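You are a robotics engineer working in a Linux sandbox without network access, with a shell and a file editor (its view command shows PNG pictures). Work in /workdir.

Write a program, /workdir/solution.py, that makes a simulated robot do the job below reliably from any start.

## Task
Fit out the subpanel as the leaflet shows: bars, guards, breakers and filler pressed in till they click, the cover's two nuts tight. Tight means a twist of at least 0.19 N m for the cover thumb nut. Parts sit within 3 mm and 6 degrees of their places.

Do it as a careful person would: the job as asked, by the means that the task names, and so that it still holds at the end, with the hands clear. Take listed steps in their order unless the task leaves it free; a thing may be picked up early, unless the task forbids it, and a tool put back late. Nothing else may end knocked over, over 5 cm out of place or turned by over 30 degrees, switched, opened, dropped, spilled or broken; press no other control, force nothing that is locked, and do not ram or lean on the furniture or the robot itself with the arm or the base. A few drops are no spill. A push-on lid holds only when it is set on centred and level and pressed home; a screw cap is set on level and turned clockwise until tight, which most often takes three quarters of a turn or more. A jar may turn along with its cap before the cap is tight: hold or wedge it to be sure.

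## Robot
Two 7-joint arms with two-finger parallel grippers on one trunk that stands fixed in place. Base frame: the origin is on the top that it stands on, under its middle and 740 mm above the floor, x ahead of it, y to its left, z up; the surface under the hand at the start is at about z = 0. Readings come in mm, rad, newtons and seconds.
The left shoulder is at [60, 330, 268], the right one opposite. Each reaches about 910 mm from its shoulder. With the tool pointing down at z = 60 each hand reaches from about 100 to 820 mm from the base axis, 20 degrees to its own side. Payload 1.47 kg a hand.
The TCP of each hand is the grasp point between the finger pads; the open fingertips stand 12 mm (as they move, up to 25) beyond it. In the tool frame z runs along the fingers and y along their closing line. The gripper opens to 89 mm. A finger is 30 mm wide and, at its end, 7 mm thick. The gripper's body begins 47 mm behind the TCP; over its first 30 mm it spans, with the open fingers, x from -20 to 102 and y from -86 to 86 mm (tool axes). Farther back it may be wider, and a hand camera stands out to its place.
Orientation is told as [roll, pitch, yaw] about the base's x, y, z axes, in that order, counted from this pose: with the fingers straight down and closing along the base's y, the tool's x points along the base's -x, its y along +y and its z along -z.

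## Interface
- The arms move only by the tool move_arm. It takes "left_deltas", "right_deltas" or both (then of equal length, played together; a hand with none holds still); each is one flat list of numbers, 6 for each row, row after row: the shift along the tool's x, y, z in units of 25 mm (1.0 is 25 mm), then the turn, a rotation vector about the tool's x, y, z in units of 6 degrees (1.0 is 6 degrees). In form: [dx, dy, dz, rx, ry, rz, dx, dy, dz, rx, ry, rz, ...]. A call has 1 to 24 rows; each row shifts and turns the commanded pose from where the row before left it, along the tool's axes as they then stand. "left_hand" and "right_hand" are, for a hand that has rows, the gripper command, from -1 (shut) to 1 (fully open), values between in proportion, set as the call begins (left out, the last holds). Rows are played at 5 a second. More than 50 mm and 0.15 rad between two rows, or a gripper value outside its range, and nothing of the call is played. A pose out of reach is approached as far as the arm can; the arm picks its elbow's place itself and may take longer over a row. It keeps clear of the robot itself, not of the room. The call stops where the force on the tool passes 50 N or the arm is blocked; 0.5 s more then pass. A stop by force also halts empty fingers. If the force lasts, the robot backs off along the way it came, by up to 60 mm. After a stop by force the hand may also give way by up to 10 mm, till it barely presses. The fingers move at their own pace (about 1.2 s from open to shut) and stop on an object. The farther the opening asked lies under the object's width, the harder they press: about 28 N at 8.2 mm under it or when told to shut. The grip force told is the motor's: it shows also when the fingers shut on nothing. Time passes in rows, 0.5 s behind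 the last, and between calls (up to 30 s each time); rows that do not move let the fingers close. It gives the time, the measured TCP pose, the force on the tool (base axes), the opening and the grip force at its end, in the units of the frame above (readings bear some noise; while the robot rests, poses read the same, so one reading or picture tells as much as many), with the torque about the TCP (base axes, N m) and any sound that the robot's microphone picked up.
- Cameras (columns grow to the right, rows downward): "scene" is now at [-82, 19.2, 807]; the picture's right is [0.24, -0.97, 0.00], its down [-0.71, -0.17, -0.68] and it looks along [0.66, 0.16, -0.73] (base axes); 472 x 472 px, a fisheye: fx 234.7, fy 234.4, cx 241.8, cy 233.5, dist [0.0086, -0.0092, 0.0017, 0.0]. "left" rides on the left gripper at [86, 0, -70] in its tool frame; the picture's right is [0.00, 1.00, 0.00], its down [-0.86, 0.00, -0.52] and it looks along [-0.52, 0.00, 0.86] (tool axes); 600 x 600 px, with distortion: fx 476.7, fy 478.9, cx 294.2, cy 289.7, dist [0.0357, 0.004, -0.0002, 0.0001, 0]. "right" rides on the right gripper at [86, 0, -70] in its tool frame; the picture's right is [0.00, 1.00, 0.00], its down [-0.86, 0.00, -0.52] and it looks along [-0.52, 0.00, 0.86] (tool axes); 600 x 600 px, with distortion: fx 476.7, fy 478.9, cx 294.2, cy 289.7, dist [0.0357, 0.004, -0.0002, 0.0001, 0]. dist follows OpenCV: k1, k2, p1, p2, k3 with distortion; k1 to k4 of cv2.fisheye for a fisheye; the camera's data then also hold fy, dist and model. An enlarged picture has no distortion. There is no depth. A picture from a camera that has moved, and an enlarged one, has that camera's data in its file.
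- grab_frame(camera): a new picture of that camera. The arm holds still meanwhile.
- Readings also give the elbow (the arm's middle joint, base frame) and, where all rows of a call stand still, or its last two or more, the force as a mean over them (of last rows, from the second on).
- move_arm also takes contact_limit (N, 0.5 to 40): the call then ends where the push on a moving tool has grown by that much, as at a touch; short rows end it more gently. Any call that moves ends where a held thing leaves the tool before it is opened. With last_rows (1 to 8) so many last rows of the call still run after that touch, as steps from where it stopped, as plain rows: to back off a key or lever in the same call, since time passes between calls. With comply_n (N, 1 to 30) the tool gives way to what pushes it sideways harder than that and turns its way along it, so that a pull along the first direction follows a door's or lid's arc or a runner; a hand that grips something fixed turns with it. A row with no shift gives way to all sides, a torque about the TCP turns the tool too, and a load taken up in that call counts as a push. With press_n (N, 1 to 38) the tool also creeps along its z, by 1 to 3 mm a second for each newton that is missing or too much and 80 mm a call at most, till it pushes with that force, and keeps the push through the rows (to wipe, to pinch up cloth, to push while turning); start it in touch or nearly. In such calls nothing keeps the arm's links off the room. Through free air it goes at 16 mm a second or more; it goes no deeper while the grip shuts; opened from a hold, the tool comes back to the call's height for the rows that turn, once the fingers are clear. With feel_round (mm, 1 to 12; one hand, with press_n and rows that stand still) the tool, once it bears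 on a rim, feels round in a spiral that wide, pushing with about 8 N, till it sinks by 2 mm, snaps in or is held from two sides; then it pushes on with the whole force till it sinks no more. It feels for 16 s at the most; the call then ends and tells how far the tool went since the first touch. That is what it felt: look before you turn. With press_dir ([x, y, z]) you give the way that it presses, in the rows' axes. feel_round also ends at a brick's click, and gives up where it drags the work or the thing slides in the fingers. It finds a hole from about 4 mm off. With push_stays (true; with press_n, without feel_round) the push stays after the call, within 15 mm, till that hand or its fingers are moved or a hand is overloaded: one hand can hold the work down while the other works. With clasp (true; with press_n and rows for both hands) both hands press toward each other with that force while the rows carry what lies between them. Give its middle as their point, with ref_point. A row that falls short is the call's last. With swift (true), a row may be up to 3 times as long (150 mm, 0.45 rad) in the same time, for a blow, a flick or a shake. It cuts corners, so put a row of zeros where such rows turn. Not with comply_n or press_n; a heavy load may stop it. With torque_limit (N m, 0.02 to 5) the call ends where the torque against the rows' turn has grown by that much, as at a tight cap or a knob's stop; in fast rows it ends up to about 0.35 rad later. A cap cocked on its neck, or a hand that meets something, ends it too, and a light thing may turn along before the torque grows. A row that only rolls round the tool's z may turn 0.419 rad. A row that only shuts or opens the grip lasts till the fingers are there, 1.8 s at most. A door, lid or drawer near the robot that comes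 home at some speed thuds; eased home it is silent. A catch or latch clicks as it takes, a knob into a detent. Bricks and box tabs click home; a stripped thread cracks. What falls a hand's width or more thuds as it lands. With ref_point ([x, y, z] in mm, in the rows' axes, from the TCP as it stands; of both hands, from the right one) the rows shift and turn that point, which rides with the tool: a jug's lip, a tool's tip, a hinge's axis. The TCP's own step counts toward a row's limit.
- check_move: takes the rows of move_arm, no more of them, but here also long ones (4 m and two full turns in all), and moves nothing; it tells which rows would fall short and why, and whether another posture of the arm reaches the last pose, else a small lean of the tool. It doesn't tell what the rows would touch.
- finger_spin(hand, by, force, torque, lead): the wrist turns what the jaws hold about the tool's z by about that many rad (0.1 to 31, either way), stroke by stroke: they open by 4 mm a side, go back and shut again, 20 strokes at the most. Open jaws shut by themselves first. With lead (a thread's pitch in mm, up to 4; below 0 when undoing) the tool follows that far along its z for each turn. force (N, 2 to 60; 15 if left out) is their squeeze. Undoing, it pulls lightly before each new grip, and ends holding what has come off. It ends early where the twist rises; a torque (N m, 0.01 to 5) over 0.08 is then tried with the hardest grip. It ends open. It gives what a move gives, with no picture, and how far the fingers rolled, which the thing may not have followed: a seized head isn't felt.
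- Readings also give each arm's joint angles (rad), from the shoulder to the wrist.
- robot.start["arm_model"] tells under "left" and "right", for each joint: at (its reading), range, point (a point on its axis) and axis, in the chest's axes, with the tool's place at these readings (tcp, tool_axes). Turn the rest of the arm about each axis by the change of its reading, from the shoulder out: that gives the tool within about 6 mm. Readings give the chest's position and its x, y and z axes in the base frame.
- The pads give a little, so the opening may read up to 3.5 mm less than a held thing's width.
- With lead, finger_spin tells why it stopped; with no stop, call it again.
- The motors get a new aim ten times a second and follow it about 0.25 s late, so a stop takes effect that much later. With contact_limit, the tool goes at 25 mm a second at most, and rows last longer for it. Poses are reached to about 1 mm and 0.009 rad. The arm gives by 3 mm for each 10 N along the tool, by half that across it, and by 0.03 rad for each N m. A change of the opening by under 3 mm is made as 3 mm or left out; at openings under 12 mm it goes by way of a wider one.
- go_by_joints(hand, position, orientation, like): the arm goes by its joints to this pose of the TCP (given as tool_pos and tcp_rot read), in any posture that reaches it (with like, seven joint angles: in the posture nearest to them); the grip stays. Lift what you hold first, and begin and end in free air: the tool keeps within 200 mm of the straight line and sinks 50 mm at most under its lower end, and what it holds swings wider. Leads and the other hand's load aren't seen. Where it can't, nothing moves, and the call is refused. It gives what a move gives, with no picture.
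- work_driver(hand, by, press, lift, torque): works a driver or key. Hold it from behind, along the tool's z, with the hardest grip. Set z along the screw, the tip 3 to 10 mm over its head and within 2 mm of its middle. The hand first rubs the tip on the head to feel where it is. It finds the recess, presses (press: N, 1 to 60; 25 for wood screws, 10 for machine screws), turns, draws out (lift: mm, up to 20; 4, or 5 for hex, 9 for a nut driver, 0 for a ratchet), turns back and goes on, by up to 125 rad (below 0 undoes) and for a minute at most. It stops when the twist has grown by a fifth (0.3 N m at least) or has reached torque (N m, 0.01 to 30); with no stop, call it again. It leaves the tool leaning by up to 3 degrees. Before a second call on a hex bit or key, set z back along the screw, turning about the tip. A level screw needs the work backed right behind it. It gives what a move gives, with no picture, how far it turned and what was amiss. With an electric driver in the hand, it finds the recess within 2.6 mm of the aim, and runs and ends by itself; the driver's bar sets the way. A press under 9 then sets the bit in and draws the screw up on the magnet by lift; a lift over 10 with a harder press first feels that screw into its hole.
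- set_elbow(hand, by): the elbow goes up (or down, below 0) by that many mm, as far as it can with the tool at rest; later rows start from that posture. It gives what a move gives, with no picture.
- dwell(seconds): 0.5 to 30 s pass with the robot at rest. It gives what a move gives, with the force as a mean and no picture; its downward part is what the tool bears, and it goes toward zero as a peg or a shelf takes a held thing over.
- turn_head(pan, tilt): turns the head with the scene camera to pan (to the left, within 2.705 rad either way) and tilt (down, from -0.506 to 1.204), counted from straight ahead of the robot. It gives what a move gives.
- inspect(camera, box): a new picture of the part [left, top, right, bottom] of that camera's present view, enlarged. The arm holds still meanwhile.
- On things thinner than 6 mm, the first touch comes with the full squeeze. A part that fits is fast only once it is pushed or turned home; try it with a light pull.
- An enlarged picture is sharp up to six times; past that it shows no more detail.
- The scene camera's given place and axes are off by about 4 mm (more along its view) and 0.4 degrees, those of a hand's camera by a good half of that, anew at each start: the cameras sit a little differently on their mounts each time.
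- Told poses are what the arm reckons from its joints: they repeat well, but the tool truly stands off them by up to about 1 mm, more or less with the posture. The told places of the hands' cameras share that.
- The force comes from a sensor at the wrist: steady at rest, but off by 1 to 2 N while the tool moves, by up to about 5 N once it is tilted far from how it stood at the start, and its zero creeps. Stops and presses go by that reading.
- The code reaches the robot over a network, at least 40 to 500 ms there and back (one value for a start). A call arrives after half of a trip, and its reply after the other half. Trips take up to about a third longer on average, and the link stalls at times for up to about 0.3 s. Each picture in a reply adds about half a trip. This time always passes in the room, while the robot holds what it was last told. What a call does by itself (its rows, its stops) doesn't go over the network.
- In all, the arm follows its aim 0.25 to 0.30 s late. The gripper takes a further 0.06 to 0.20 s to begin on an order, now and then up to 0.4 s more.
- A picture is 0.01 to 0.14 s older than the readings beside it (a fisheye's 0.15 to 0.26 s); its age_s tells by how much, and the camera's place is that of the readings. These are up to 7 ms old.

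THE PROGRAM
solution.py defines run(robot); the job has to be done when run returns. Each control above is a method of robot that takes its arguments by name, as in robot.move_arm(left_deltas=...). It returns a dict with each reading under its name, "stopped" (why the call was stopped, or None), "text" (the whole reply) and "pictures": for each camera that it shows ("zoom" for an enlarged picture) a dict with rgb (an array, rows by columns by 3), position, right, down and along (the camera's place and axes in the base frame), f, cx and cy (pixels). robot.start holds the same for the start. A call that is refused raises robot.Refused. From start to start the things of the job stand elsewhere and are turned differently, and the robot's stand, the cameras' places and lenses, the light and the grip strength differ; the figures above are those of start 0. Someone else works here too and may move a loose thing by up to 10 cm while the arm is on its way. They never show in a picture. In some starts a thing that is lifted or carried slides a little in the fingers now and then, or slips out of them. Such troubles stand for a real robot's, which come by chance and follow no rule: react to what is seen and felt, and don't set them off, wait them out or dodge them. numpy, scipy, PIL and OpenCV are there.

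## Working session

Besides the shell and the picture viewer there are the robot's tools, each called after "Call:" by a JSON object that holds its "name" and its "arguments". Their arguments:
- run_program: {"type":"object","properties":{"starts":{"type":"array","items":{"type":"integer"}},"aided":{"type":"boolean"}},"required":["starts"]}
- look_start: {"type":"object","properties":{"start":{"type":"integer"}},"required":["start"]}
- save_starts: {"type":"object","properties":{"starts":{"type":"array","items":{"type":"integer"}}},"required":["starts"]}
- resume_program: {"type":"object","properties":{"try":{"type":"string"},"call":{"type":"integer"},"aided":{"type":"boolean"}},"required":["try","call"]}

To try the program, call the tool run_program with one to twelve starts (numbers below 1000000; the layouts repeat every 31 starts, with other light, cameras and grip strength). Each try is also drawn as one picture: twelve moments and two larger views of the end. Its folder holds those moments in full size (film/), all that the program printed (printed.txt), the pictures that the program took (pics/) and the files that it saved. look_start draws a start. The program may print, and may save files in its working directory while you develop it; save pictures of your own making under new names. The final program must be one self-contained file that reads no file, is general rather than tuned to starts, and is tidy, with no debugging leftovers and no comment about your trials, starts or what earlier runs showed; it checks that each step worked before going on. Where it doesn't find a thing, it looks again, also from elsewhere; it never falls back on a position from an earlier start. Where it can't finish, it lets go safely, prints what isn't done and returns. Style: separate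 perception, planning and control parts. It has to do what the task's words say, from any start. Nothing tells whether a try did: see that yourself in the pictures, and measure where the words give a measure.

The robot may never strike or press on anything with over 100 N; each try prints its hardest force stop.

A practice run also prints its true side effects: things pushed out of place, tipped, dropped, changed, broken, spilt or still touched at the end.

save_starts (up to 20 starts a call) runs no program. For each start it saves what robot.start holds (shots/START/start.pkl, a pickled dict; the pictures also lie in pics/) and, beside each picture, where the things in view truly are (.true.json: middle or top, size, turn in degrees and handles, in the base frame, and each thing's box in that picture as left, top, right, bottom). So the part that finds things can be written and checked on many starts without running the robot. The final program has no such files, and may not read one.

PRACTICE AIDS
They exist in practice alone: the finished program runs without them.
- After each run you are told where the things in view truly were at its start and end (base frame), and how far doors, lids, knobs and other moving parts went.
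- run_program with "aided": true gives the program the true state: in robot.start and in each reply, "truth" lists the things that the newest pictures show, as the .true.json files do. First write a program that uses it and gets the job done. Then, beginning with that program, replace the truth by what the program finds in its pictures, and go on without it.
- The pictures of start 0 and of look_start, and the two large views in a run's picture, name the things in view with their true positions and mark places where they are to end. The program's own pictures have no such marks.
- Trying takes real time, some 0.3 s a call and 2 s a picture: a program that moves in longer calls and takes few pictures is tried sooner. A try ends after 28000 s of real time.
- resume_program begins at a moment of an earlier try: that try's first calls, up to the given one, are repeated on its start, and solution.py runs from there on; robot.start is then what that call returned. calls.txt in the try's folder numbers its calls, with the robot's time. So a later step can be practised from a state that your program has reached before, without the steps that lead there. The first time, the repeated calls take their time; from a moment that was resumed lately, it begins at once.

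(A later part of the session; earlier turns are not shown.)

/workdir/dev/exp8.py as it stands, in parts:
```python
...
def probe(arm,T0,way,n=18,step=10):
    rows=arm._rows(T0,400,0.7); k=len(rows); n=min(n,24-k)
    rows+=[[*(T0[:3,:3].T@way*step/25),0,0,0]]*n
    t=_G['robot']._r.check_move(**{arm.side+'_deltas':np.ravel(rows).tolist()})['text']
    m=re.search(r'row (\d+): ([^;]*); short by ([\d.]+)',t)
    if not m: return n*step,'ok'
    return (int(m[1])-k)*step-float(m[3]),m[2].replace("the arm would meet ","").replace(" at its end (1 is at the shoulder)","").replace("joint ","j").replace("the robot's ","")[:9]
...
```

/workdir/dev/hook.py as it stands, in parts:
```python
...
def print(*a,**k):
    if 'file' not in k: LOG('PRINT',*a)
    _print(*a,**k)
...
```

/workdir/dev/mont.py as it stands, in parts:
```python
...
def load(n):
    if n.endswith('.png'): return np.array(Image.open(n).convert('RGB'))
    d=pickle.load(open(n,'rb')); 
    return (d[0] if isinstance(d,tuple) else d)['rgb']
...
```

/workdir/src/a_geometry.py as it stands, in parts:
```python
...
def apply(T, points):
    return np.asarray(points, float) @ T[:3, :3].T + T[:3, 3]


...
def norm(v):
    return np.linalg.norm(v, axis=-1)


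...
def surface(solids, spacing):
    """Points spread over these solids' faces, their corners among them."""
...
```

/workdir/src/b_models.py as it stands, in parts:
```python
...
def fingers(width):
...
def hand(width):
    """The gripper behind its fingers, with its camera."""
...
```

Call:
{"name": "run_program", "arguments": {"starts": [0,1,2,3,4,5]}}

```text
start 0: the program ran to its end; ended at 46 s after 73 calls; force stops 0; side effects: none; picture: runs/028_start0/film.png
truly, at the start (base frame, mm): subpanel cover middle [248.0, 107.0, 11.0], turned 173.0 degrees; neutral bar middle [523.0, 906.0, 7.0], turned 120.0 degrees; ground bar middle [184.0, 887.0, 7.0], turned -15.0 degrees; lug guard middle [151.0, 502.0, 10.0], turned -180.0 degrees; main breaker middle [581.0, 750.0, 25.0], turned -119.0 degrees; blue-handled breaker middle [258.0, 755.0, 12.0], turned 158.0 degrees; red-handled breaker middle [435.0, 873.0, 12.0], turned 31.0 degrees; red-handled breaker middle [468.0, 735.0, 12.0], turned -117.0 degrees; blue-handled breaker middle [152.0, 592.0, 12.0], turned 13.0 degrees; ground fault breaker middle [370.0, 713.0, 12.0], turned 31.0 degrees; filler plate middle [265.0, 867.0, 9.0], turned -45.0 degrees; cover thumb nut middle [339.0, 863.0, 7.0], turned -178.0 degrees; cover thumb nut middle [165.0, 785.0, 7.0], turned -43.0 degrees; blue pex pipe middle [380.0, -60.0, 53.0], turned -90.0 degrees; red pex pipe middle [380.0, -110.0, 53.0], turned -90.0 degrees; white pex pipe middle [380.0, -160.0, 53.0], turned -90.0 degrees
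truly, at the end (base frame, mm): subpanel cover middle [248.0, 107.0, 11.0], turned 173.0 degrees; neutral bar middle [523.0, 906.0, 7.0], turned 120.0 degrees; ground bar middle [184.0, 887.0, 7.0], turned -15.0 degrees; lug guard middle [151.0, 502.0, 10.0], turned -180.0 degrees; main breaker middle [581.0, 750.0, 25.0], turned -119.0 degrees; blue-handled breaker middle [258.0, 755.0, 12.0], turned 158.0 degrees; red-handled breaker middle [435.0, 873.0, 12.0], turned 31.0 degrees; red-handled breaker middle [468.0, 735.0, 12.0], turned -117.0 degrees; blue-handled breaker middle [152.0, 592.0, 12.0], turned 13.0 degrees; ground fault breaker middle [370.0, 713.0, 12.0], turned 31.0 degrees; filler plate middle [265.0, 867.0, 9.0], turned -45.0 degrees; cover thumb nut middle [339.0, 863.0, 7.0], turned -178.0 degrees; cover thumb nut middle [165.0, 785.0, 7.0], turned -43.0 degrees; subpanel leaflet middle [605.0, 449.0, 133.0], turned -93.0 degrees; blue pex pipe middle [380.0, -60.0, 53.0], turned -90.0 degrees
me 0 0 0 2.6
220 210 True [ 0.97 -0.46 -0.7   2.43  2.81 -1.09 -2.67] went [ 0.99 -0.47 -0.72  2.43  2.8  -1.1  -2.65]  | down ok ok ok robot's body15.0 robot's body29.0
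180 210 True [ 0.9  -0.6  -0.57  2.55  2.8  -1.14 -2.58] went [ 0.93 -0.62 -0.58  2.56  2.78 -1.14 -2.56]  | down ok ok ok robot's body14.0 robot's body29.0
160 210 True [ 0.87 -0.68 -0.51  2.61  2.8  -1.16 -2.54] went [ 0.9  -0.69 -0.52  2.61  2.79 -1.17 -2.52]  | down ok ok ok robot's body14.0 robot's body29.0
145 210 True [ 0.85 -0.73 -0.46  2.65  2.81 -1.19 -2.52] went [ 0.88 -0.74 -0.48  2.66  2.8  -1.19 -2.49]  | down ok ok ok robot's body14.0 robot's body30.0
132 210 True [ 0.84 -0.78 -0.43  2.69  2.83 -1.21 -2.5 ] went [ 0.87 -0.79 -0.44  2.69  2.81 -1.21 -2.48]  | down ok ok ok robot's body14.0 robot's body29.0
115 210 True [ 0.82 -0.84 -0.38  2.73  2.85 -1.24 -2.48] REFUSED it found no way there; nothing moved | down
220 130 True [ 1.01 -0.3  -0.84  2.55  2.83 -0.81 -2.74] went [ 1.13 -0.35 -0.93  2.56  2.76 -0.83 -2.65]  | down ok ok ok robot's body15.0 robot's body30.0
180 130 True [ 0.92 -0.46 -0.68  2.69  2.76 -0.85 -2.6 ] went [ 0.95 -0.47 -0.71  2.7   2.75 -0.86 -2.58]  | down ok ok ok robot's body15.0 robot's body30.0
160 130 True [ 0.88 -0.54 -0.61  2.76  2.75 -0.88 -2.54] went [ 0.91 -0.56 -0.62  2.77  2.73 -0.88 -2.52]  | down ok ok ok robot's body16.0 robot's body30.0
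145 130 True [ 0.87 -0.6  -0.57  2.81  2.74 -0.9  -2.5 ] went [ 0.88 -0.62 -0.57  2.81  2.73 -0.9  -2.48]  | down ok ok ok robot's body15.0 robot's body31.0
132 130 True [ 0.85 -0.66 -0.53  2.85  2.75 -0.92 -2.47] went [ 0.88 -0.68 -0.54  2.86  2.73 -0.93 -2.44]  | down ok ok ok robot's body15.0 robot's body31.0
115 130 True [ 0.83 -0.73 -0.47  2.9   2.76 -0.95 -2.45] REFUSED it found no way there; nothing moved | down
line 132 [ 0.89 -0.66 -0.55  2.86  2.72 -0.91 -2.44] [192.4 329.8 124.8]
back went [-0.01 -0.46  0.01  2.42  0.01  1.18 -0.01] 
left 0 calls 20 clock 45.5 real 138

start 1: the program ran to its end; ended at 35 s after 73 calls; force stops 0; side effects: none; picture: runs/028_start1/film.png
truly, at the start (base frame, mm): subpanel cover middle [265.0, 33.0, 11.0], turned 22.0 degrees; neutral bar middle [158.0, 791.0, 7.0], turned 147.0 degrees; ground bar middle [40.0, 609.0, 7.0], turned -124.0 degrees; lug guard middle [466.0, 642.0, 10.0], turned -134.0 degrees; lug guard middle [433.0, 546.0, 10.0], turned -27.0 degrees; main breaker middle [462.0, 376.0, 25.0], turned 172.0 degrees; blue-handled breaker middle [512.0, 749.0, 12.0], turned 13.0 degrees; red-handled breaker middle [373.0, 742.0, 12.0], turned -64.0 degrees; red-handled breaker middle [416.0, 858.0, 12.0], turned 61.0 degrees; blue-handled breaker middle [271.0, 758.0, 12.0], turned 97.0 degrees; cover thumb nut middle [335.0, 616.0, 7.0], turned 174.0 degrees; blue pex pipe middle [380.0, -160.0, 53.0], turned -90.0 degrees; pipe stopper middle [320.0, -160.0, 26.0], turned -90.0 degrees; red pex pipe middle [380.0, -210.0, 53.0], turned -90.0 degrees; pipe stopper middle [320.0, -210.0, 26.0], turned -90.0 degrees; pipe block middle [350.0, -210.0, 13.0], turned -90.0 degrees
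truly, at the end (base frame, mm): subpanel cover middle [265.0, 33.0, 11.0], turned 22.0 degrees; neutral bar middle [158.0, 791.0, 7.0], turned 147.0 degrees; ground bar middle [40.0, 609.0, 7.0], turned -124.0 degrees; lug guard middle [466.0, 642.0, 10.0], turned -134.0 degrees; lug guard middle [433.0, 546.0, 10.0], turned -27.0 degrees; main breaker middle [462.0, 376.0, 25.0], turned 172.0 degrees; blue-handled breaker middle [512.0, 749.0, 12.0], turned 13.0 degrees; red-handled breaker middle [373.0, 742.0, 12.0], turned -64.0 degrees; red-handled breaker middle [416.0, 858.0, 12.0], turned 61.0 degrees; blue-handled breaker middle [271.0, 758.0, 12.0], turned 97.0 degrees; ground fault breaker middle [360.0, 523.0, 37.0], turned 67.0 degrees; cover thumb nut middle [335.0, 616.0, 7.0], turned 174.0 degrees; subpanel leaflet middle [622.0, 372.0, 133.0], turned -91.0 degrees
me 1 30 0 2.6
220 210 True [ 0.97 -0.46 -0.7   2.43  2.81 -1.09 -2.15] went [ 0.99 -0.47 -0.72  2.43  2.8  -1.1  -2.13]  | down ok ok ok robot's body13.0 robot's body29.0
180 210 True [ 0.9  -0.6  -0.57  2.55  2.8  -1.14 -2.06] went [ 0.92 -0.61 -0.58  2.56  2.79 -1.14 -2.03]  | down ok ok ok robot's body14.0 robot's body29.0
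160 210 True [ 0.87 -0.68 -0.51  2.61  2.8  -1.16 -2.02] went [ 0.89 -0.69 -0.52  2.62  2.79 -1.17 -2.  ]  | down ok ok ok robot's body14.0 robot's body29.0
145 210 True [ 0.85 -0.73 -0.46  2.65  2.81 -1.19 -2.  ] went [ 0.87 -0.74 -0.47  2.65  2.8  -1.19 -1.97]  | down ok ok ok robot's body14.0 robot's body28.0
132 210 True [ 0.84 -0.78 -0.43  2.69  2.83 -1.21 -1.98] went [ 0.86 -0.79 -0.43  2.69  2.81 -1.21 -1.96]  | down ok ok ok robot's body13.0 robot's body28.0
115 210 True [ 0.82 -0.84 -0.37  2.73  2.85 -1.24 -1.96] REFUSED it found no way there; nothing moved | down
220 130 True [ 1.01 -0.3  -0.84  2.55  2.83 -0.81 -2.22] went [ 1.04 -0.3  -0.87  2.55  2.83 -0.82 -2.21]  | down ok ok ok robot's body15.0 robot's body29.0
180 130 True [ 0.92 -0.46 -0.68  2.7   2.76 -0.85 -2.07] went [ 0.94 -0.47 -0.7   2.7   2.75 -0.85 -2.06]  | down ok ok ok robot's body14.0 robot's body29.0
160 130 True [ 0.88 -0.54 -0.61  2.76  2.75 -0.87 -2.01] went [ 0.9  -0.55 -0.62  2.76  2.74 -0.88 -2.01]  | down ok ok ok robot's body14.0 robot's body30.0
145 130 True [ 0.87 -0.6  -0.57  2.81  2.74 -0.9  -1.98] went [ 0.87 -0.61 -0.57  2.81  2.74 -0.9  -1.97]  | down ok ok ok robot's body14.0 robot's body30.0
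132 130 True [ 0.85 -0.66 -0.52  2.85  2.75 -0.92 -1.95] went [ 0.87 -0.67 -0.54  2.85  2.73 -0.93 -1.93]  | down ok ok ok robot's body14.0 robot's body29.0
115 130 True [ 0.83 -0.73 -0.47  2.9   2.76 -0.95 -1.92] REFUSED it found no way there; nothing moved | down
line 132 [ 0.87 -0.65 -0.55  2.86  2.73 -0.9  -1.93] [191.8 330.4 124.9]
back went [-0.   -0.46  0.    2.42  0.    1.18 -0.  ] 
left 0 calls 20 clock 34.8 real 112

start 2: the program ran to its end; ended at 32 s after 49 calls; force stops 0; side effects: none; picture: runs/028_start2/film.png
truly, at the start (base frame, mm): subpanel cover middle [328.0, -303.0, 11.0], turned 30.0 degrees; neutral bar middle [604.0, 394.0, 7.0], turned -90.0 degrees; ground bar middle [25.0, 98.0, 7.0], turned -51.0 degrees; lug guard middle [311.0, 220.0, 10.0], turned -44.0 degrees; lug guard middle [482.0, 221.0, 10.0], turned -99.0 degrees; main breaker middle [482.0, 132.0, 25.0], turned 66.0 degrees; blue-handled breaker middle [424.0, 347.0, 12.0], turned 119.0 degrees; red-handled breaker middle [277.0, 399.0, 12.0], turned -119.0 degrees; red-handled breaker middle [434.0, 484.0, 12.0], turned -157.0 degrees; blue-handled breaker middle [321.0, 519.0, 12.0], turned -68.0 degrees; ground fault breaker middle [487.0, -3.0, 12.0], turned -122.0 degrees; cover thumb nut middle [217.0, 307.0, 7.0], turned 114.0 degrees; cover thumb nut middle [376.0, 199.0, 7.0], turned -11.0 degrees; subpanel leaflet middle [634.0, 30.0, 133.0], turned -90.0 degrees
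truly, at the end (base frame, mm): subpanel cover middle [328.0, -303.0, 11.0], turned 30.0 degrees; neutral bar middle [604.0, 394.0, 7.0], turned -90.0 degrees; ground bar middle [25.0, 98.0, 7.0], turned -51.0 degrees; lug guard middle [311.0, 220.0, 10.0], turned -44.0 degrees; main breaker middle [482.0, 132.0, 25.0], turned 66.0 degrees; blue-handled breaker middle [424.0, 347.0, 12.0], turned 119.0 degrees; red-handled breaker middle [277.0, 399.0, 12.0], turned -119.0 degrees; red-handled breaker middle [434.0, 484.0, 12.0], turned -157.0 degrees; blue-handled breaker middle [321.0, 519.0, 12.0], turned -68.0 degrees; ground fault breaker middle [487.0, -3.0, 12.0], turned -122.0 degrees; cover thumb nut middle [217.0, 307.0, 7.0], turned 114.0 degrees; subpanel leaflet middle [634.0, 30.0, 133.0], turned -90.0 degrees; water manifold middle [277.0, -840.0, 42.0], turned -90.0 degrees
me 2 -30 0 -2.6
220 210 True [-0.97 -0.46  0.7   2.43 -2.82 -1.09  2.15] went [-0.98 -0.46  0.71  2.43 -2.81 -1.1   2.13]  | down ok ok ok robot's body10.0 robot's body19.0
180 210 True [-0.9  -0.6   0.57  2.55 -2.8  -1.14  2.06] went [-0.92 -0.61  0.58  2.56 -2.79 -1.14  2.04]  | down ok ok ok robot's body7.0 robot's body19.0
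160 210 True [-0.87 -0.67  0.51  2.61 -2.8  -1.16  2.02] went [-0.89 -0.68  0.52  2.61 -2.79 -1.17  2.  ]  | down ok ok ok robot's body6.0 robot's body20.0
145 210 True [-0.85 -0.73  0.46  2.65 -2.81 -1.18  2.  ] REFUSED it found no way there; nothing moved | down
220 130 True [-1.01 -0.3   0.84  2.55 -2.83 -0.81  2.22] went [-1.03 -0.3   0.86  2.55 -2.83 -0.82  2.21]  | down ok ok ok robot's body12.0 robot's body20.0
180 130 True [-0.92 -0.46  0.68  2.69 -2.76 -0.85  2.07] went [-0.93 -0.46  0.69  2.69 -2.75 -0.85  2.06]  | down ok ok ok robot's body11.0 robot's body20.0
160 130 True [-0.89 -0.54  0.61  2.76 -2.75 -0.87  2.02] went [-0.89 -0.54  0.62  2.76 -2.74 -0.88  2.01]  | down ok ok ok robot's body11.0 robot's body26.0
145 130 True [-0.87 -0.6   0.57  2.81 -2.74 -0.9   1.98] REFUSED it found no way there; nothing moved | down
line 132 [-0.72 -0.59  0.46  2.85 -2.81 -0.87  2.07] [192.3 329.8 124.7]
back went [ 0.   -0.45 -0.01  2.41  0.    1.19 -0.  ] 
left 0 calls 16 clock 32.3 real 96

start 3: the program ran to its end; ended at 58 s after 84 calls; force stops 0; side effects: none; picture: runs/028_start3/film.png
truly, at the start (base frame, mm): subpanel cover middle [287.0, -370.0, 11.0], turned -168.0 degrees; neutral bar middle [334.0, 186.0, 7.0], turned -69.0 degrees; ground bar middle [476.0, 26.0, 7.0], turned -124.0 degrees; lug guard middle [183.0, 19.0, 10.0], turned 153.0 degrees; lug guard middle [487.0, 386.0, 10.0], turned 178.0 degrees; main breaker middle [466.0, 164.0, 25.0], turned -29.0 degrees; blue-handled breaker middle [444.0, 282.0, 12.0], turned -156.0 degrees; red-handled breaker middle [308.0, 407.0, 12.0], turned 15.0 degrees; red-handled breaker middle [470.0, -89.0, 12.0], turned 97.0 degrees; blue-handled breaker middle [39.0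, 200.0, 12.0], turned 161.0 degrees; ground fault breaker middle [627.0, 287.0, 12.0], turned 167.0 degrees; filler plate middle [144.0, 121.0, 9.0], turned 64.0 degrees; subpanel leaflet middle [634.0, -20.0, 133.0], turned -90.0 degrees
truly, at the end (base frame, mm): subpanel cover middle [287.0, -370.0, 11.0], turned -168.0 degrees; neutral bar middle [334.0, 186.0, 7.0], turned -69.0 degrees; ground bar middle [476.0, 26.0, 7.0], turned -124.0 degrees; lug guard middle [183.0, 19.0, 10.0], turned 153.0 degrees; lug guard middle [487.0, 386.0, 10.0], turned 178.0 degrees; main breaker middle [466.0, 164.0, 25.0], turned -29.0 degrees; blue-handled breaker middle [444.0, 282.0, 12.0], turned -156.0 degrees; red-handled breaker middle [308.0, 407.0, 12.0], turned 15.0 degrees; red-handled breaker middle [470.0, -89.0, 12.0], turned 97.0 degrees; blue-handled breaker middle [39.0, 200.0, 12.0], turned 161.0 degrees; ground fault breaker middle [627.0, 287.0, 12.0], turned 167.0 degrees; filler plate middle [144.0, 121.0, 9.0], turned 64.0 degrees; water manifold middle [277.0, -890.0, 42.0], turned -90.0 degrees; air fill valve middle [238.0, -650.0, 21.0], turned -90.0 degrees; subpanel leaflet middle [634.0, -20.0, 133.0], turned -90.0 degrees
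me 3 0 10 2.6
220 210 True [ 1.08 -0.27 -0.92  2.31  2.95 -1.18 -2.85] went [ 1.07 -0.27 -0.92  2.31  2.95 -1.18 -2.86]  | down ok ok ok ok robot's body9.0
180 210 True [ 0.98 -0.43 -0.75  2.45  2.89 -1.2  -2.72] went [ 1.   -0.44 -0.76  2.45  2.88 -1.2  -2.71]  | down ok ok ok ok robot's body9.0
160 210 True [ 0.95 -0.51 -0.68  2.51  2.88 -1.22 -2.67] went [ 0.97 -0.52 -0.69  2.52  2.87 -1.22 -2.65]  | down ok ok ok ok robot's body9.0
145 210 True [ 0.92 -0.56 -0.63  2.56  2.87 -1.23 -2.63] went [ 0.94 -0.57 -0.64  2.56  2.86 -1.24 -2.62]  | down ok ok ok ok robot's body10.0
132 210 True [ 0.9  -0.61 -0.58  2.6   2.88 -1.25 -2.61] went [ 0.93 -0.62 -0.6   2.6   2.87 -1.25 -2.59]  | down ok ok ok ok robot's body9.0
115 210 True [ 0.87 -0.67 -0.53  2.65  2.89 -1.27 -2.57] went [ 0.9  -0.69 -0.55  2.65  2.88 -1.27 -2.56]  | down ok ok ok ok robot's body9.0
100 210 True [ 0.85 -0.73 -0.48  2.69  2.9  -1.29 -2.55] REFUSED it found no way there; nothing moved | down
220 130 True [ 1.54 -0.13 -1.46  2.42  2.99 -0.92 -2.95] went [ 1.61 -0.2  -1.49  2.42  2.92 -0.94 -2.85]  | down ok ok ok ok robot's body10.0
180 130 True [ 1.06 -0.25 -0.93  2.56  2.92 -0.92 -2.83] went [ 1.08 -0.26 -0.95  2.56  2.92 -0.92 -2.82]  | down ok ok ok ok robot's body11.0
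160 130 True [ 1.   -0.33 -0.84  2.63  2.88 -0.93 -2.75] went [ 1.03 -0.35 -0.86  2.63  2.86 -0.94 -2.73]  | down ok ok ok ok robot's body10.0
145 130 True [ 0.97 -0.4  -0.78  2.69  2.85 -0.94 -2.7 ] went [ 1.   -0.41 -0.8   2.69  2.84 -0.95 -2.67]  | down ok ok ok ok robot's body11.0
132 130 True [ 0.94 -0.45 -0.73  2.73  2.84 -0.95 -2.65] went [ 0.97 -0.46 -0.75  2.73  2.83 -0.96 -2.63]  | down ok ok ok ok robot's body11.0
115 130 True [ 0.91 -0.52 -0.67  2.79  2.83 -0.97 -2.61] went [ 0.94 -0.53 -0.69  2.79  2.82 -0.98 -2.58]  | down ok ok ok ok robot's body11.0
100 130 True [ 0.89 -0.58 -0.62  2.84  2.83 -0.99 -2.57] REFUSED it found no way there; nothing moved | down
line 115 [ 0.98 -0.53 -0.72  2.8   2.8  -0.96 -2.56] [175.3 330.2 124.8]
back went [-0.01 -0.46  0.01  2.42  0.01  1.18 -0.01] 
left 0 calls 22 clock 58.0 real 166

start 4: the program ran to its end; ended at 36 s after 93 calls; force stops 0; side effects: none; picture: runs/028_start4/film.png
truly, at the start (base frame, mm): subpanel cover middle [281.0, 89.0, 11.0], turned 79.0 degrees; neutral bar middle [46.0, 450.0, 7.0], turned 62.0 degrees; ground bar middle [248.0, 604.0, 7.0], turned 0.0 degrees; lug guard middle [168.0, 551.0, 10.0], turned 154.0 degrees; main breaker middle [378.0, 652.0, 25.0], turned -156.0 degrees; blue-handled breaker middle [192.0, 849.0, 12.0], turned 19.0 degrees; red-handled breaker middle [294.0, 803.0, 37.0], turned 150.0 degrees; red-handled breaker middle [36.0, 684.0, 12.0], turned -126.0 degrees; blue-handled breaker middle [520.0, 715.0, 12.0], turned 157.0 degrees; ground fault breaker middle [400.0, 843.0, 12.0], turned -45.0 degrees; filler plate middle [421.0, 745.0, 9.0], turned -120.0 degrees; cover thumb nut middle [20.0, 812.0, 7.0], turned -103.0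 degrees; cover thumb nut middle [317.0, 720.0, 7.0], turned 90.0 degrees; blue pex pipe middle [330.0, -110.0, 53.0], turned -90.0 degrees; red pex pipe middle [330.0, -160.0, 53.0], turned -90.0 degrees; white pex pipe middle [330.0, -210.0, 53.0], turned -90.0 degrees
truly, at the end (base frame, mm): subpanel cover middle [281.0, 89.0, 11.0], turned 79.0 degrees; neutral bar middle [46.0, 450.0, 7.0], turned 62.0 degrees; ground bar middle [248.0, 604.0, 7.0], turned 0.0 degrees; lug guard middle [168.0, 551.0, 10.0], turned 154.0 degrees; main breaker middle [378.0, 652.0, 25.0], turned -156.0 degrees; blue-handled breaker middle [192.0, 849.0, 12.0], turned 19.0 degrees; red-handled breaker middle [294.0, 803.0, 37.0], turned 150.0 degrees; red-handled breaker middle [36.0, 684.0, 12.0], turned -126.0 degrees; blue-handled breaker middle [520.0, 715.0, 12.0], turned 157.0 degrees; ground fault breaker middle [400.0, 843.0, 12.0], turned -45.0 degrees; filler plate middle [421.0, 745.0, 9.0], turned -120.0 degrees; cover thumb nut middle [20.0, 812.0, 7.0], turned -103.0 degrees; cover thumb nut middle [317.0, 720.0, 7.0], turned 90.0 degrees; subpanel leaflet middle [584.0, 430.0, 133.0], turned -90.0 degrees
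me 4 0 22 0
220 210 True [ 0.   -0.52  0.    2.55  0.    1.5   0.  ] went [-0.   -0.52  0.01  2.55  0.    1.5   0.  ]  | down ok ok ok ok robot's body37.0
180 210 True [ 0.   -0.68  0.    2.65  0.    1.56  0.  ] went [-0.   -0.68  0.    2.65  0.    1.56 -0.01]  | down ok ok ok ok robot's body37.0
160 210 True [ 0.   -0.77  0.    2.7   0.    1.6   0.  ] went [-0.   -0.77  0.    2.7   0.    1.59 -0.01]  | down ok ok ok ok robot's body36.0
145 210 True [ 0.   -0.84  0.    2.73  0.    1.63  0.  ] went [-0.   -0.84  0.    2.73  0.    1.63 -0.  ]  | down ok ok ok ok robot's body37.0
132 210 True [ 0.   -0.9   0.    2.76  0.    1.66  0.  ] went [-0.01 -0.9   0.    2.76  0.    1.66 -0.01]  | down ok ok ok ok robot's body37.0
115 210 True [ 0.   -0.98  0.    2.79  0.    1.71  0.  ] went [-0.01 -0.98  0.    2.79  0.    1.71 -0.01]  | down ok ok ok ok robot's body36.0
100 210 True [ 0.   -1.06  0.    2.82  0.    1.76  0.  ] went [-0.   -1.05  0.    2.82  0.    1.76 -0.01]  | down ok ok ok ok robot's body37.0
220 130 True [ 0.   -0.4   0.    2.7   0.    1.22  0.  ] went [-0.   -0.39  0.    2.69  0.    1.22 -0.01]  | down ok ok ok ok robot's body14.0
180 130 True [ 0.   -0.56  0.    2.82  0.    1.27  0.  ] went [-0.   -0.56  0.    2.82  0.    1.27 -0.01]  | down ok ok ok ok robot's body14.0
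160 130 True [ 0.   -0.66  0.    2.88  0.    1.31  0.  ] went [-0.   -0.66  0.    2.88  0.    1.31 -0.01]  | down ok ok ok ok robot's body14.0
145 130 True [ 0.   -0.74  0.    2.92  0.    1.34  0.  ] went [-0.   -0.74  0.    2.92  0.    1.34 -0.01]  | down ok ok ok ok robot's body14.0
132 130 True [ 0.   -0.81  0.    2.95  0.    1.38  0.  ] went [-0.01 -0.81  0.    2.95  0.    1.38 -0.01]  | down ok ok ok ok robot's body14.0
115 130 True [ 0.   -0.91  0.    3.    0.    1.44  0.  ] went [-0.   -0.91  0.    3.    0.    1.44 -0.01]  | down ok ok ok ok robot's body14.0
100 130 True [ 0.   -1.01  0.    3.03  0.    1.5   0.  ] went [-0.   -1.    0.    3.04  0.    1.5  -0.  ]  | down ok ok ok ok robot's body14.0
line 100 [-0.   -0.99  0.    3.05  0.    1.48 -0.01] [160.3 329.9 125.1]
back went [-0.01 -0.45  0.01  2.41  0.    1.19  0.  ] 
left 0 calls 22 clock 35.8 real 118

start 5: the program ran to its end; ended at 34 s after 55 calls; force stops 0; side effects: none; picture: runs/028_start5/film.png
truly, at the start (base frame, mm): subpanel cover middle [303.0, -96.0, 11.0], turned -177.0 degrees; neutral bar middle [575.0, 579.0, 7.0], turned 170.0 degrees; ground bar middle [148.0, 345.0, 7.0], turned -88.0 degrees; lug guard middle [200.0, 350.0, 10.0], turned -152.0 degrees; lug guard middle [405.0, 627.0, 10.0], turned 125.0 degrees; main breaker middle [158.0, 658.0, 25.0], turned 59.0 degrees; blue-handled breaker middle [459.0, 340.0, 12.0], turned 153.0 degrees; red-handled breaker middle [97.0, 448.0, 12.0], turned -9.0 degrees; red-handled breaker middle [416.0, 488.0, 12.0], turned 15.0 degrees; blue-handled breaker middle [537.0, 689.0, 12.0], turned -94.0 degrees; ground fault breaker middle [277.0, 480.0, 12.0], turned 13.0 degrees; filler plate middle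 [42.0, 664.0, 9.0], turned 158.0 degrees; cover thumb nut middle [501.0, 258.0, 7.0], turned -36.0 degrees; cover thumb nut middle [375.0, 723.0, 7.0], turned 118.0 degrees; blue pex pipe middle [380.0, -260.0, 53.0], turned -90.0 degrees; subpanel leaflet middle [634.0, 280.0, 133.0], turned -90.0 degrees
truly, at the end (base frame, mm): subpanel cover middle [303.0, -96.0, 11.0], turned -177.0 degrees; neutral bar middle [575.0, 579.0, 7.0], turned 170.0 degrees; lug guard middle [405.0, 627.0, 10.0], turned 125.0 degrees; main breaker middle [158.0, 658.0, 25.0], turned 59.0 degrees; blue-handled breaker middle [459.0, 340.0, 12.0], turned 153.0 degrees; red-handled breaker middle [97.0, 448.0, 12.0], turned -9.0 degrees; red-handled breaker middle [416.0, 488.0, 12.0], turned 15.0 degrees; blue-handled breaker middle [537.0, 689.0, 12.0], turned -94.0 degrees; ground fault breaker middle [277.0, 480.0, 12.0], turned 13.0 degrees; filler plate middle [42.0, 664.0, 9.0], turned 158.0 degrees; cover thumb nut middle [375.0, 723.0, 7.0], turned 118.0 degrees; subpanel leaflet middle [634.0, 280.0, 133.0], turned -90.0 degrees
me 5 80 0 2.6
220 210 True [ 0.96 -0.46 -0.7   2.43  2.81 -1.09 -1.28] went [ 0.96 -0.45 -0.7   2.43  2.82 -1.09 -1.28]  | down ok robot's body23.0 robot's body15.0 robot's body32.0 robot's body8.0
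180 210 True [ 0.89 -0.6  -0.57  2.55  2.8  -1.14 -1.19] went [ 0.89 -0.6  -0.57  2.55  2.8  -1.13 -1.19]  | down ok robot's body23.0 robot's body15.0 robot's body33.0 robot's body8.0
160 210 True [ 0.87 -0.68 -0.51  2.61  2.8  -1.16 -1.15] went [ 0.86 -0.68 -0.5   2.61  2.81 -1.16 -1.15]  | down ok robot's body23.0 robot's body15.0 robot's body32.0 robot's body17.0
145 210 True [ 0.85 -0.73 -0.46  2.65  2.81 -1.19 -1.13] REFUSED it found no way there; nothing moved | down
220 130 True [ 1.01 -0.3  -0.84  2.55  2.83 -0.81 -1.34] went [ 1.03 -0.3  -0.87  2.55  2.83 -0.82 -1.35]  | down ok robot's body23.0 robot's body30.0 robot's body20.0 robot's body35.0
180 130 True [ 0.91 -0.46 -0.68  2.7   2.76 -0.85 -1.2 ] went [ 0.93 -0.46 -0.69  2.69  2.76 -0.85 -1.2 ]  | down ok robot's body23.0 robot's body3.0 robot's body19.0 robot's body35.0
160 130 True [ 0.88 -0.54 -0.61  2.76  2.75 -0.88 -1.14] went [ 0.89 -0.54 -0.62  2.76  2.74 -0.88 -1.15]  | down ok robot's body23.0 robot's body31.0 robot's body20.0 robot's body4.0
145 130 True [ 0.86 -0.6  -0.57  2.81  2.74 -0.9  -1.11] went [ 0.86 -0.6  -0.56  2.81  2.75 -0.9  -1.11]  | down ok robot's body23.0 robot's body31.0 robot's body19.0 robot's body34.0
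132 130 True [ 0.85 -0.66 -0.52  2.85  2.75 -0.92 -1.08] REFUSED it found no way there; nothing moved | down
line 132 [ 1.09 -0.76 -0.66  2.88  2.61 -0.99 -0.86] [192.1 330.3 128. ]
back went [-0.   -0.46  0.    2.41 -0.    1.19  0.01] 
left 0 calls 17 clock 34.0 real 109
```

```bash
cd /workdir; export OMP_NUM_THREADS=1 OPENBLAS_NUM_THREADS=1; grep -h END runs/025_start13/log.txt runs/022_start3/log.txt; cat > /tmp/a.py <<'E'
import sys; sys.path.insert(0,'/workdir/dev')
from lib import *
F=np.array([60,330.])
rows=[]
for i in range(6):
    for side,T,c,t in pickle.load(open(f'runs/027_start{i}/probe.pkl','rb')):
        if c==0 and 'other arm' in t: continue
        rows.append((30 if i==3 else 89,T,c>0,i))
def dist(T,w,wh):
    pts=apply(T,np.vstack([surface(fingers(w),5),surface(hand(wh),8)])); 
    return (norm(pts[:,:2]-F)).min()
cache={}
for w,wh in ((89,89),(30,30),(30,55),(30,70)):
    f=surface(fingers(w),5); h=surface(hand(wh),8)
    d=np.array([(norm(apply(T,f)[:,:2]-F).min(),norm(apply(T,h)[:,:2]-F).min(),ok) for ww,T,ok,i in rows if ww==w])
    m=d[:,:2].min(1); ok=d[:,2]>0
    print(w,wh,len(d),'ok: min finger %.0f min hand %.0f'%(d[ok,0].min(),d[ok,1].min()),[(lim,int((ok&(m<lim)).sum()),int((~ok&(m>=lim)).sum())) for lim in (55,60,64,68,72,76,80,85)])
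E
python3 /tmp/a.py
```

```text
[56 165s 732] END {'move_arm': (2, 4.3), 'go_by_joints': (22, 11.9), 'inspect': (32, 5.7)} cpu 96
[231 332s 1103] END {'go_by_joints': (41, 10.7), 'check_move': (20, 2.7), 'move_arm': (78, 6.3), 'inspect': (19, 2.9)} cpu 57
89 89 767 ok: min finger 68 min hand 54 [(55, 3, 261), (60, 6, 229), (64, 14, 191), (68, 32, 137), (72, 74, 74), (76, 138, 44), (80, 186, 10), (85, 246, 0)]
30 30 48 ok: min finger 73 min hand 71 [(55, 0, 20), (60, 0, 17), (64, 0, 16), (68, 0, 12), (72, 3, 8), (76, 5, 7), (80, 7, 5), (85, 10, 3)]
30 55 48 ok: min finger 73 min hand 71 [(55, 0, 19), (60, 0, 15), (64, 0, 14), (68, 0, 11), (72, 3, 5), (76, 5, 1), (80, 11, 1), (85, 16, 0)]
30 70 48 ok: min finger 73 min hand 70 [(55, 0, 17), (60, 0, 15), (64, 0, 11), (68, 0, 7), (72, 6, 2), (76, 11, 1), (80, 13, 0), (85, 16, 0)]
```

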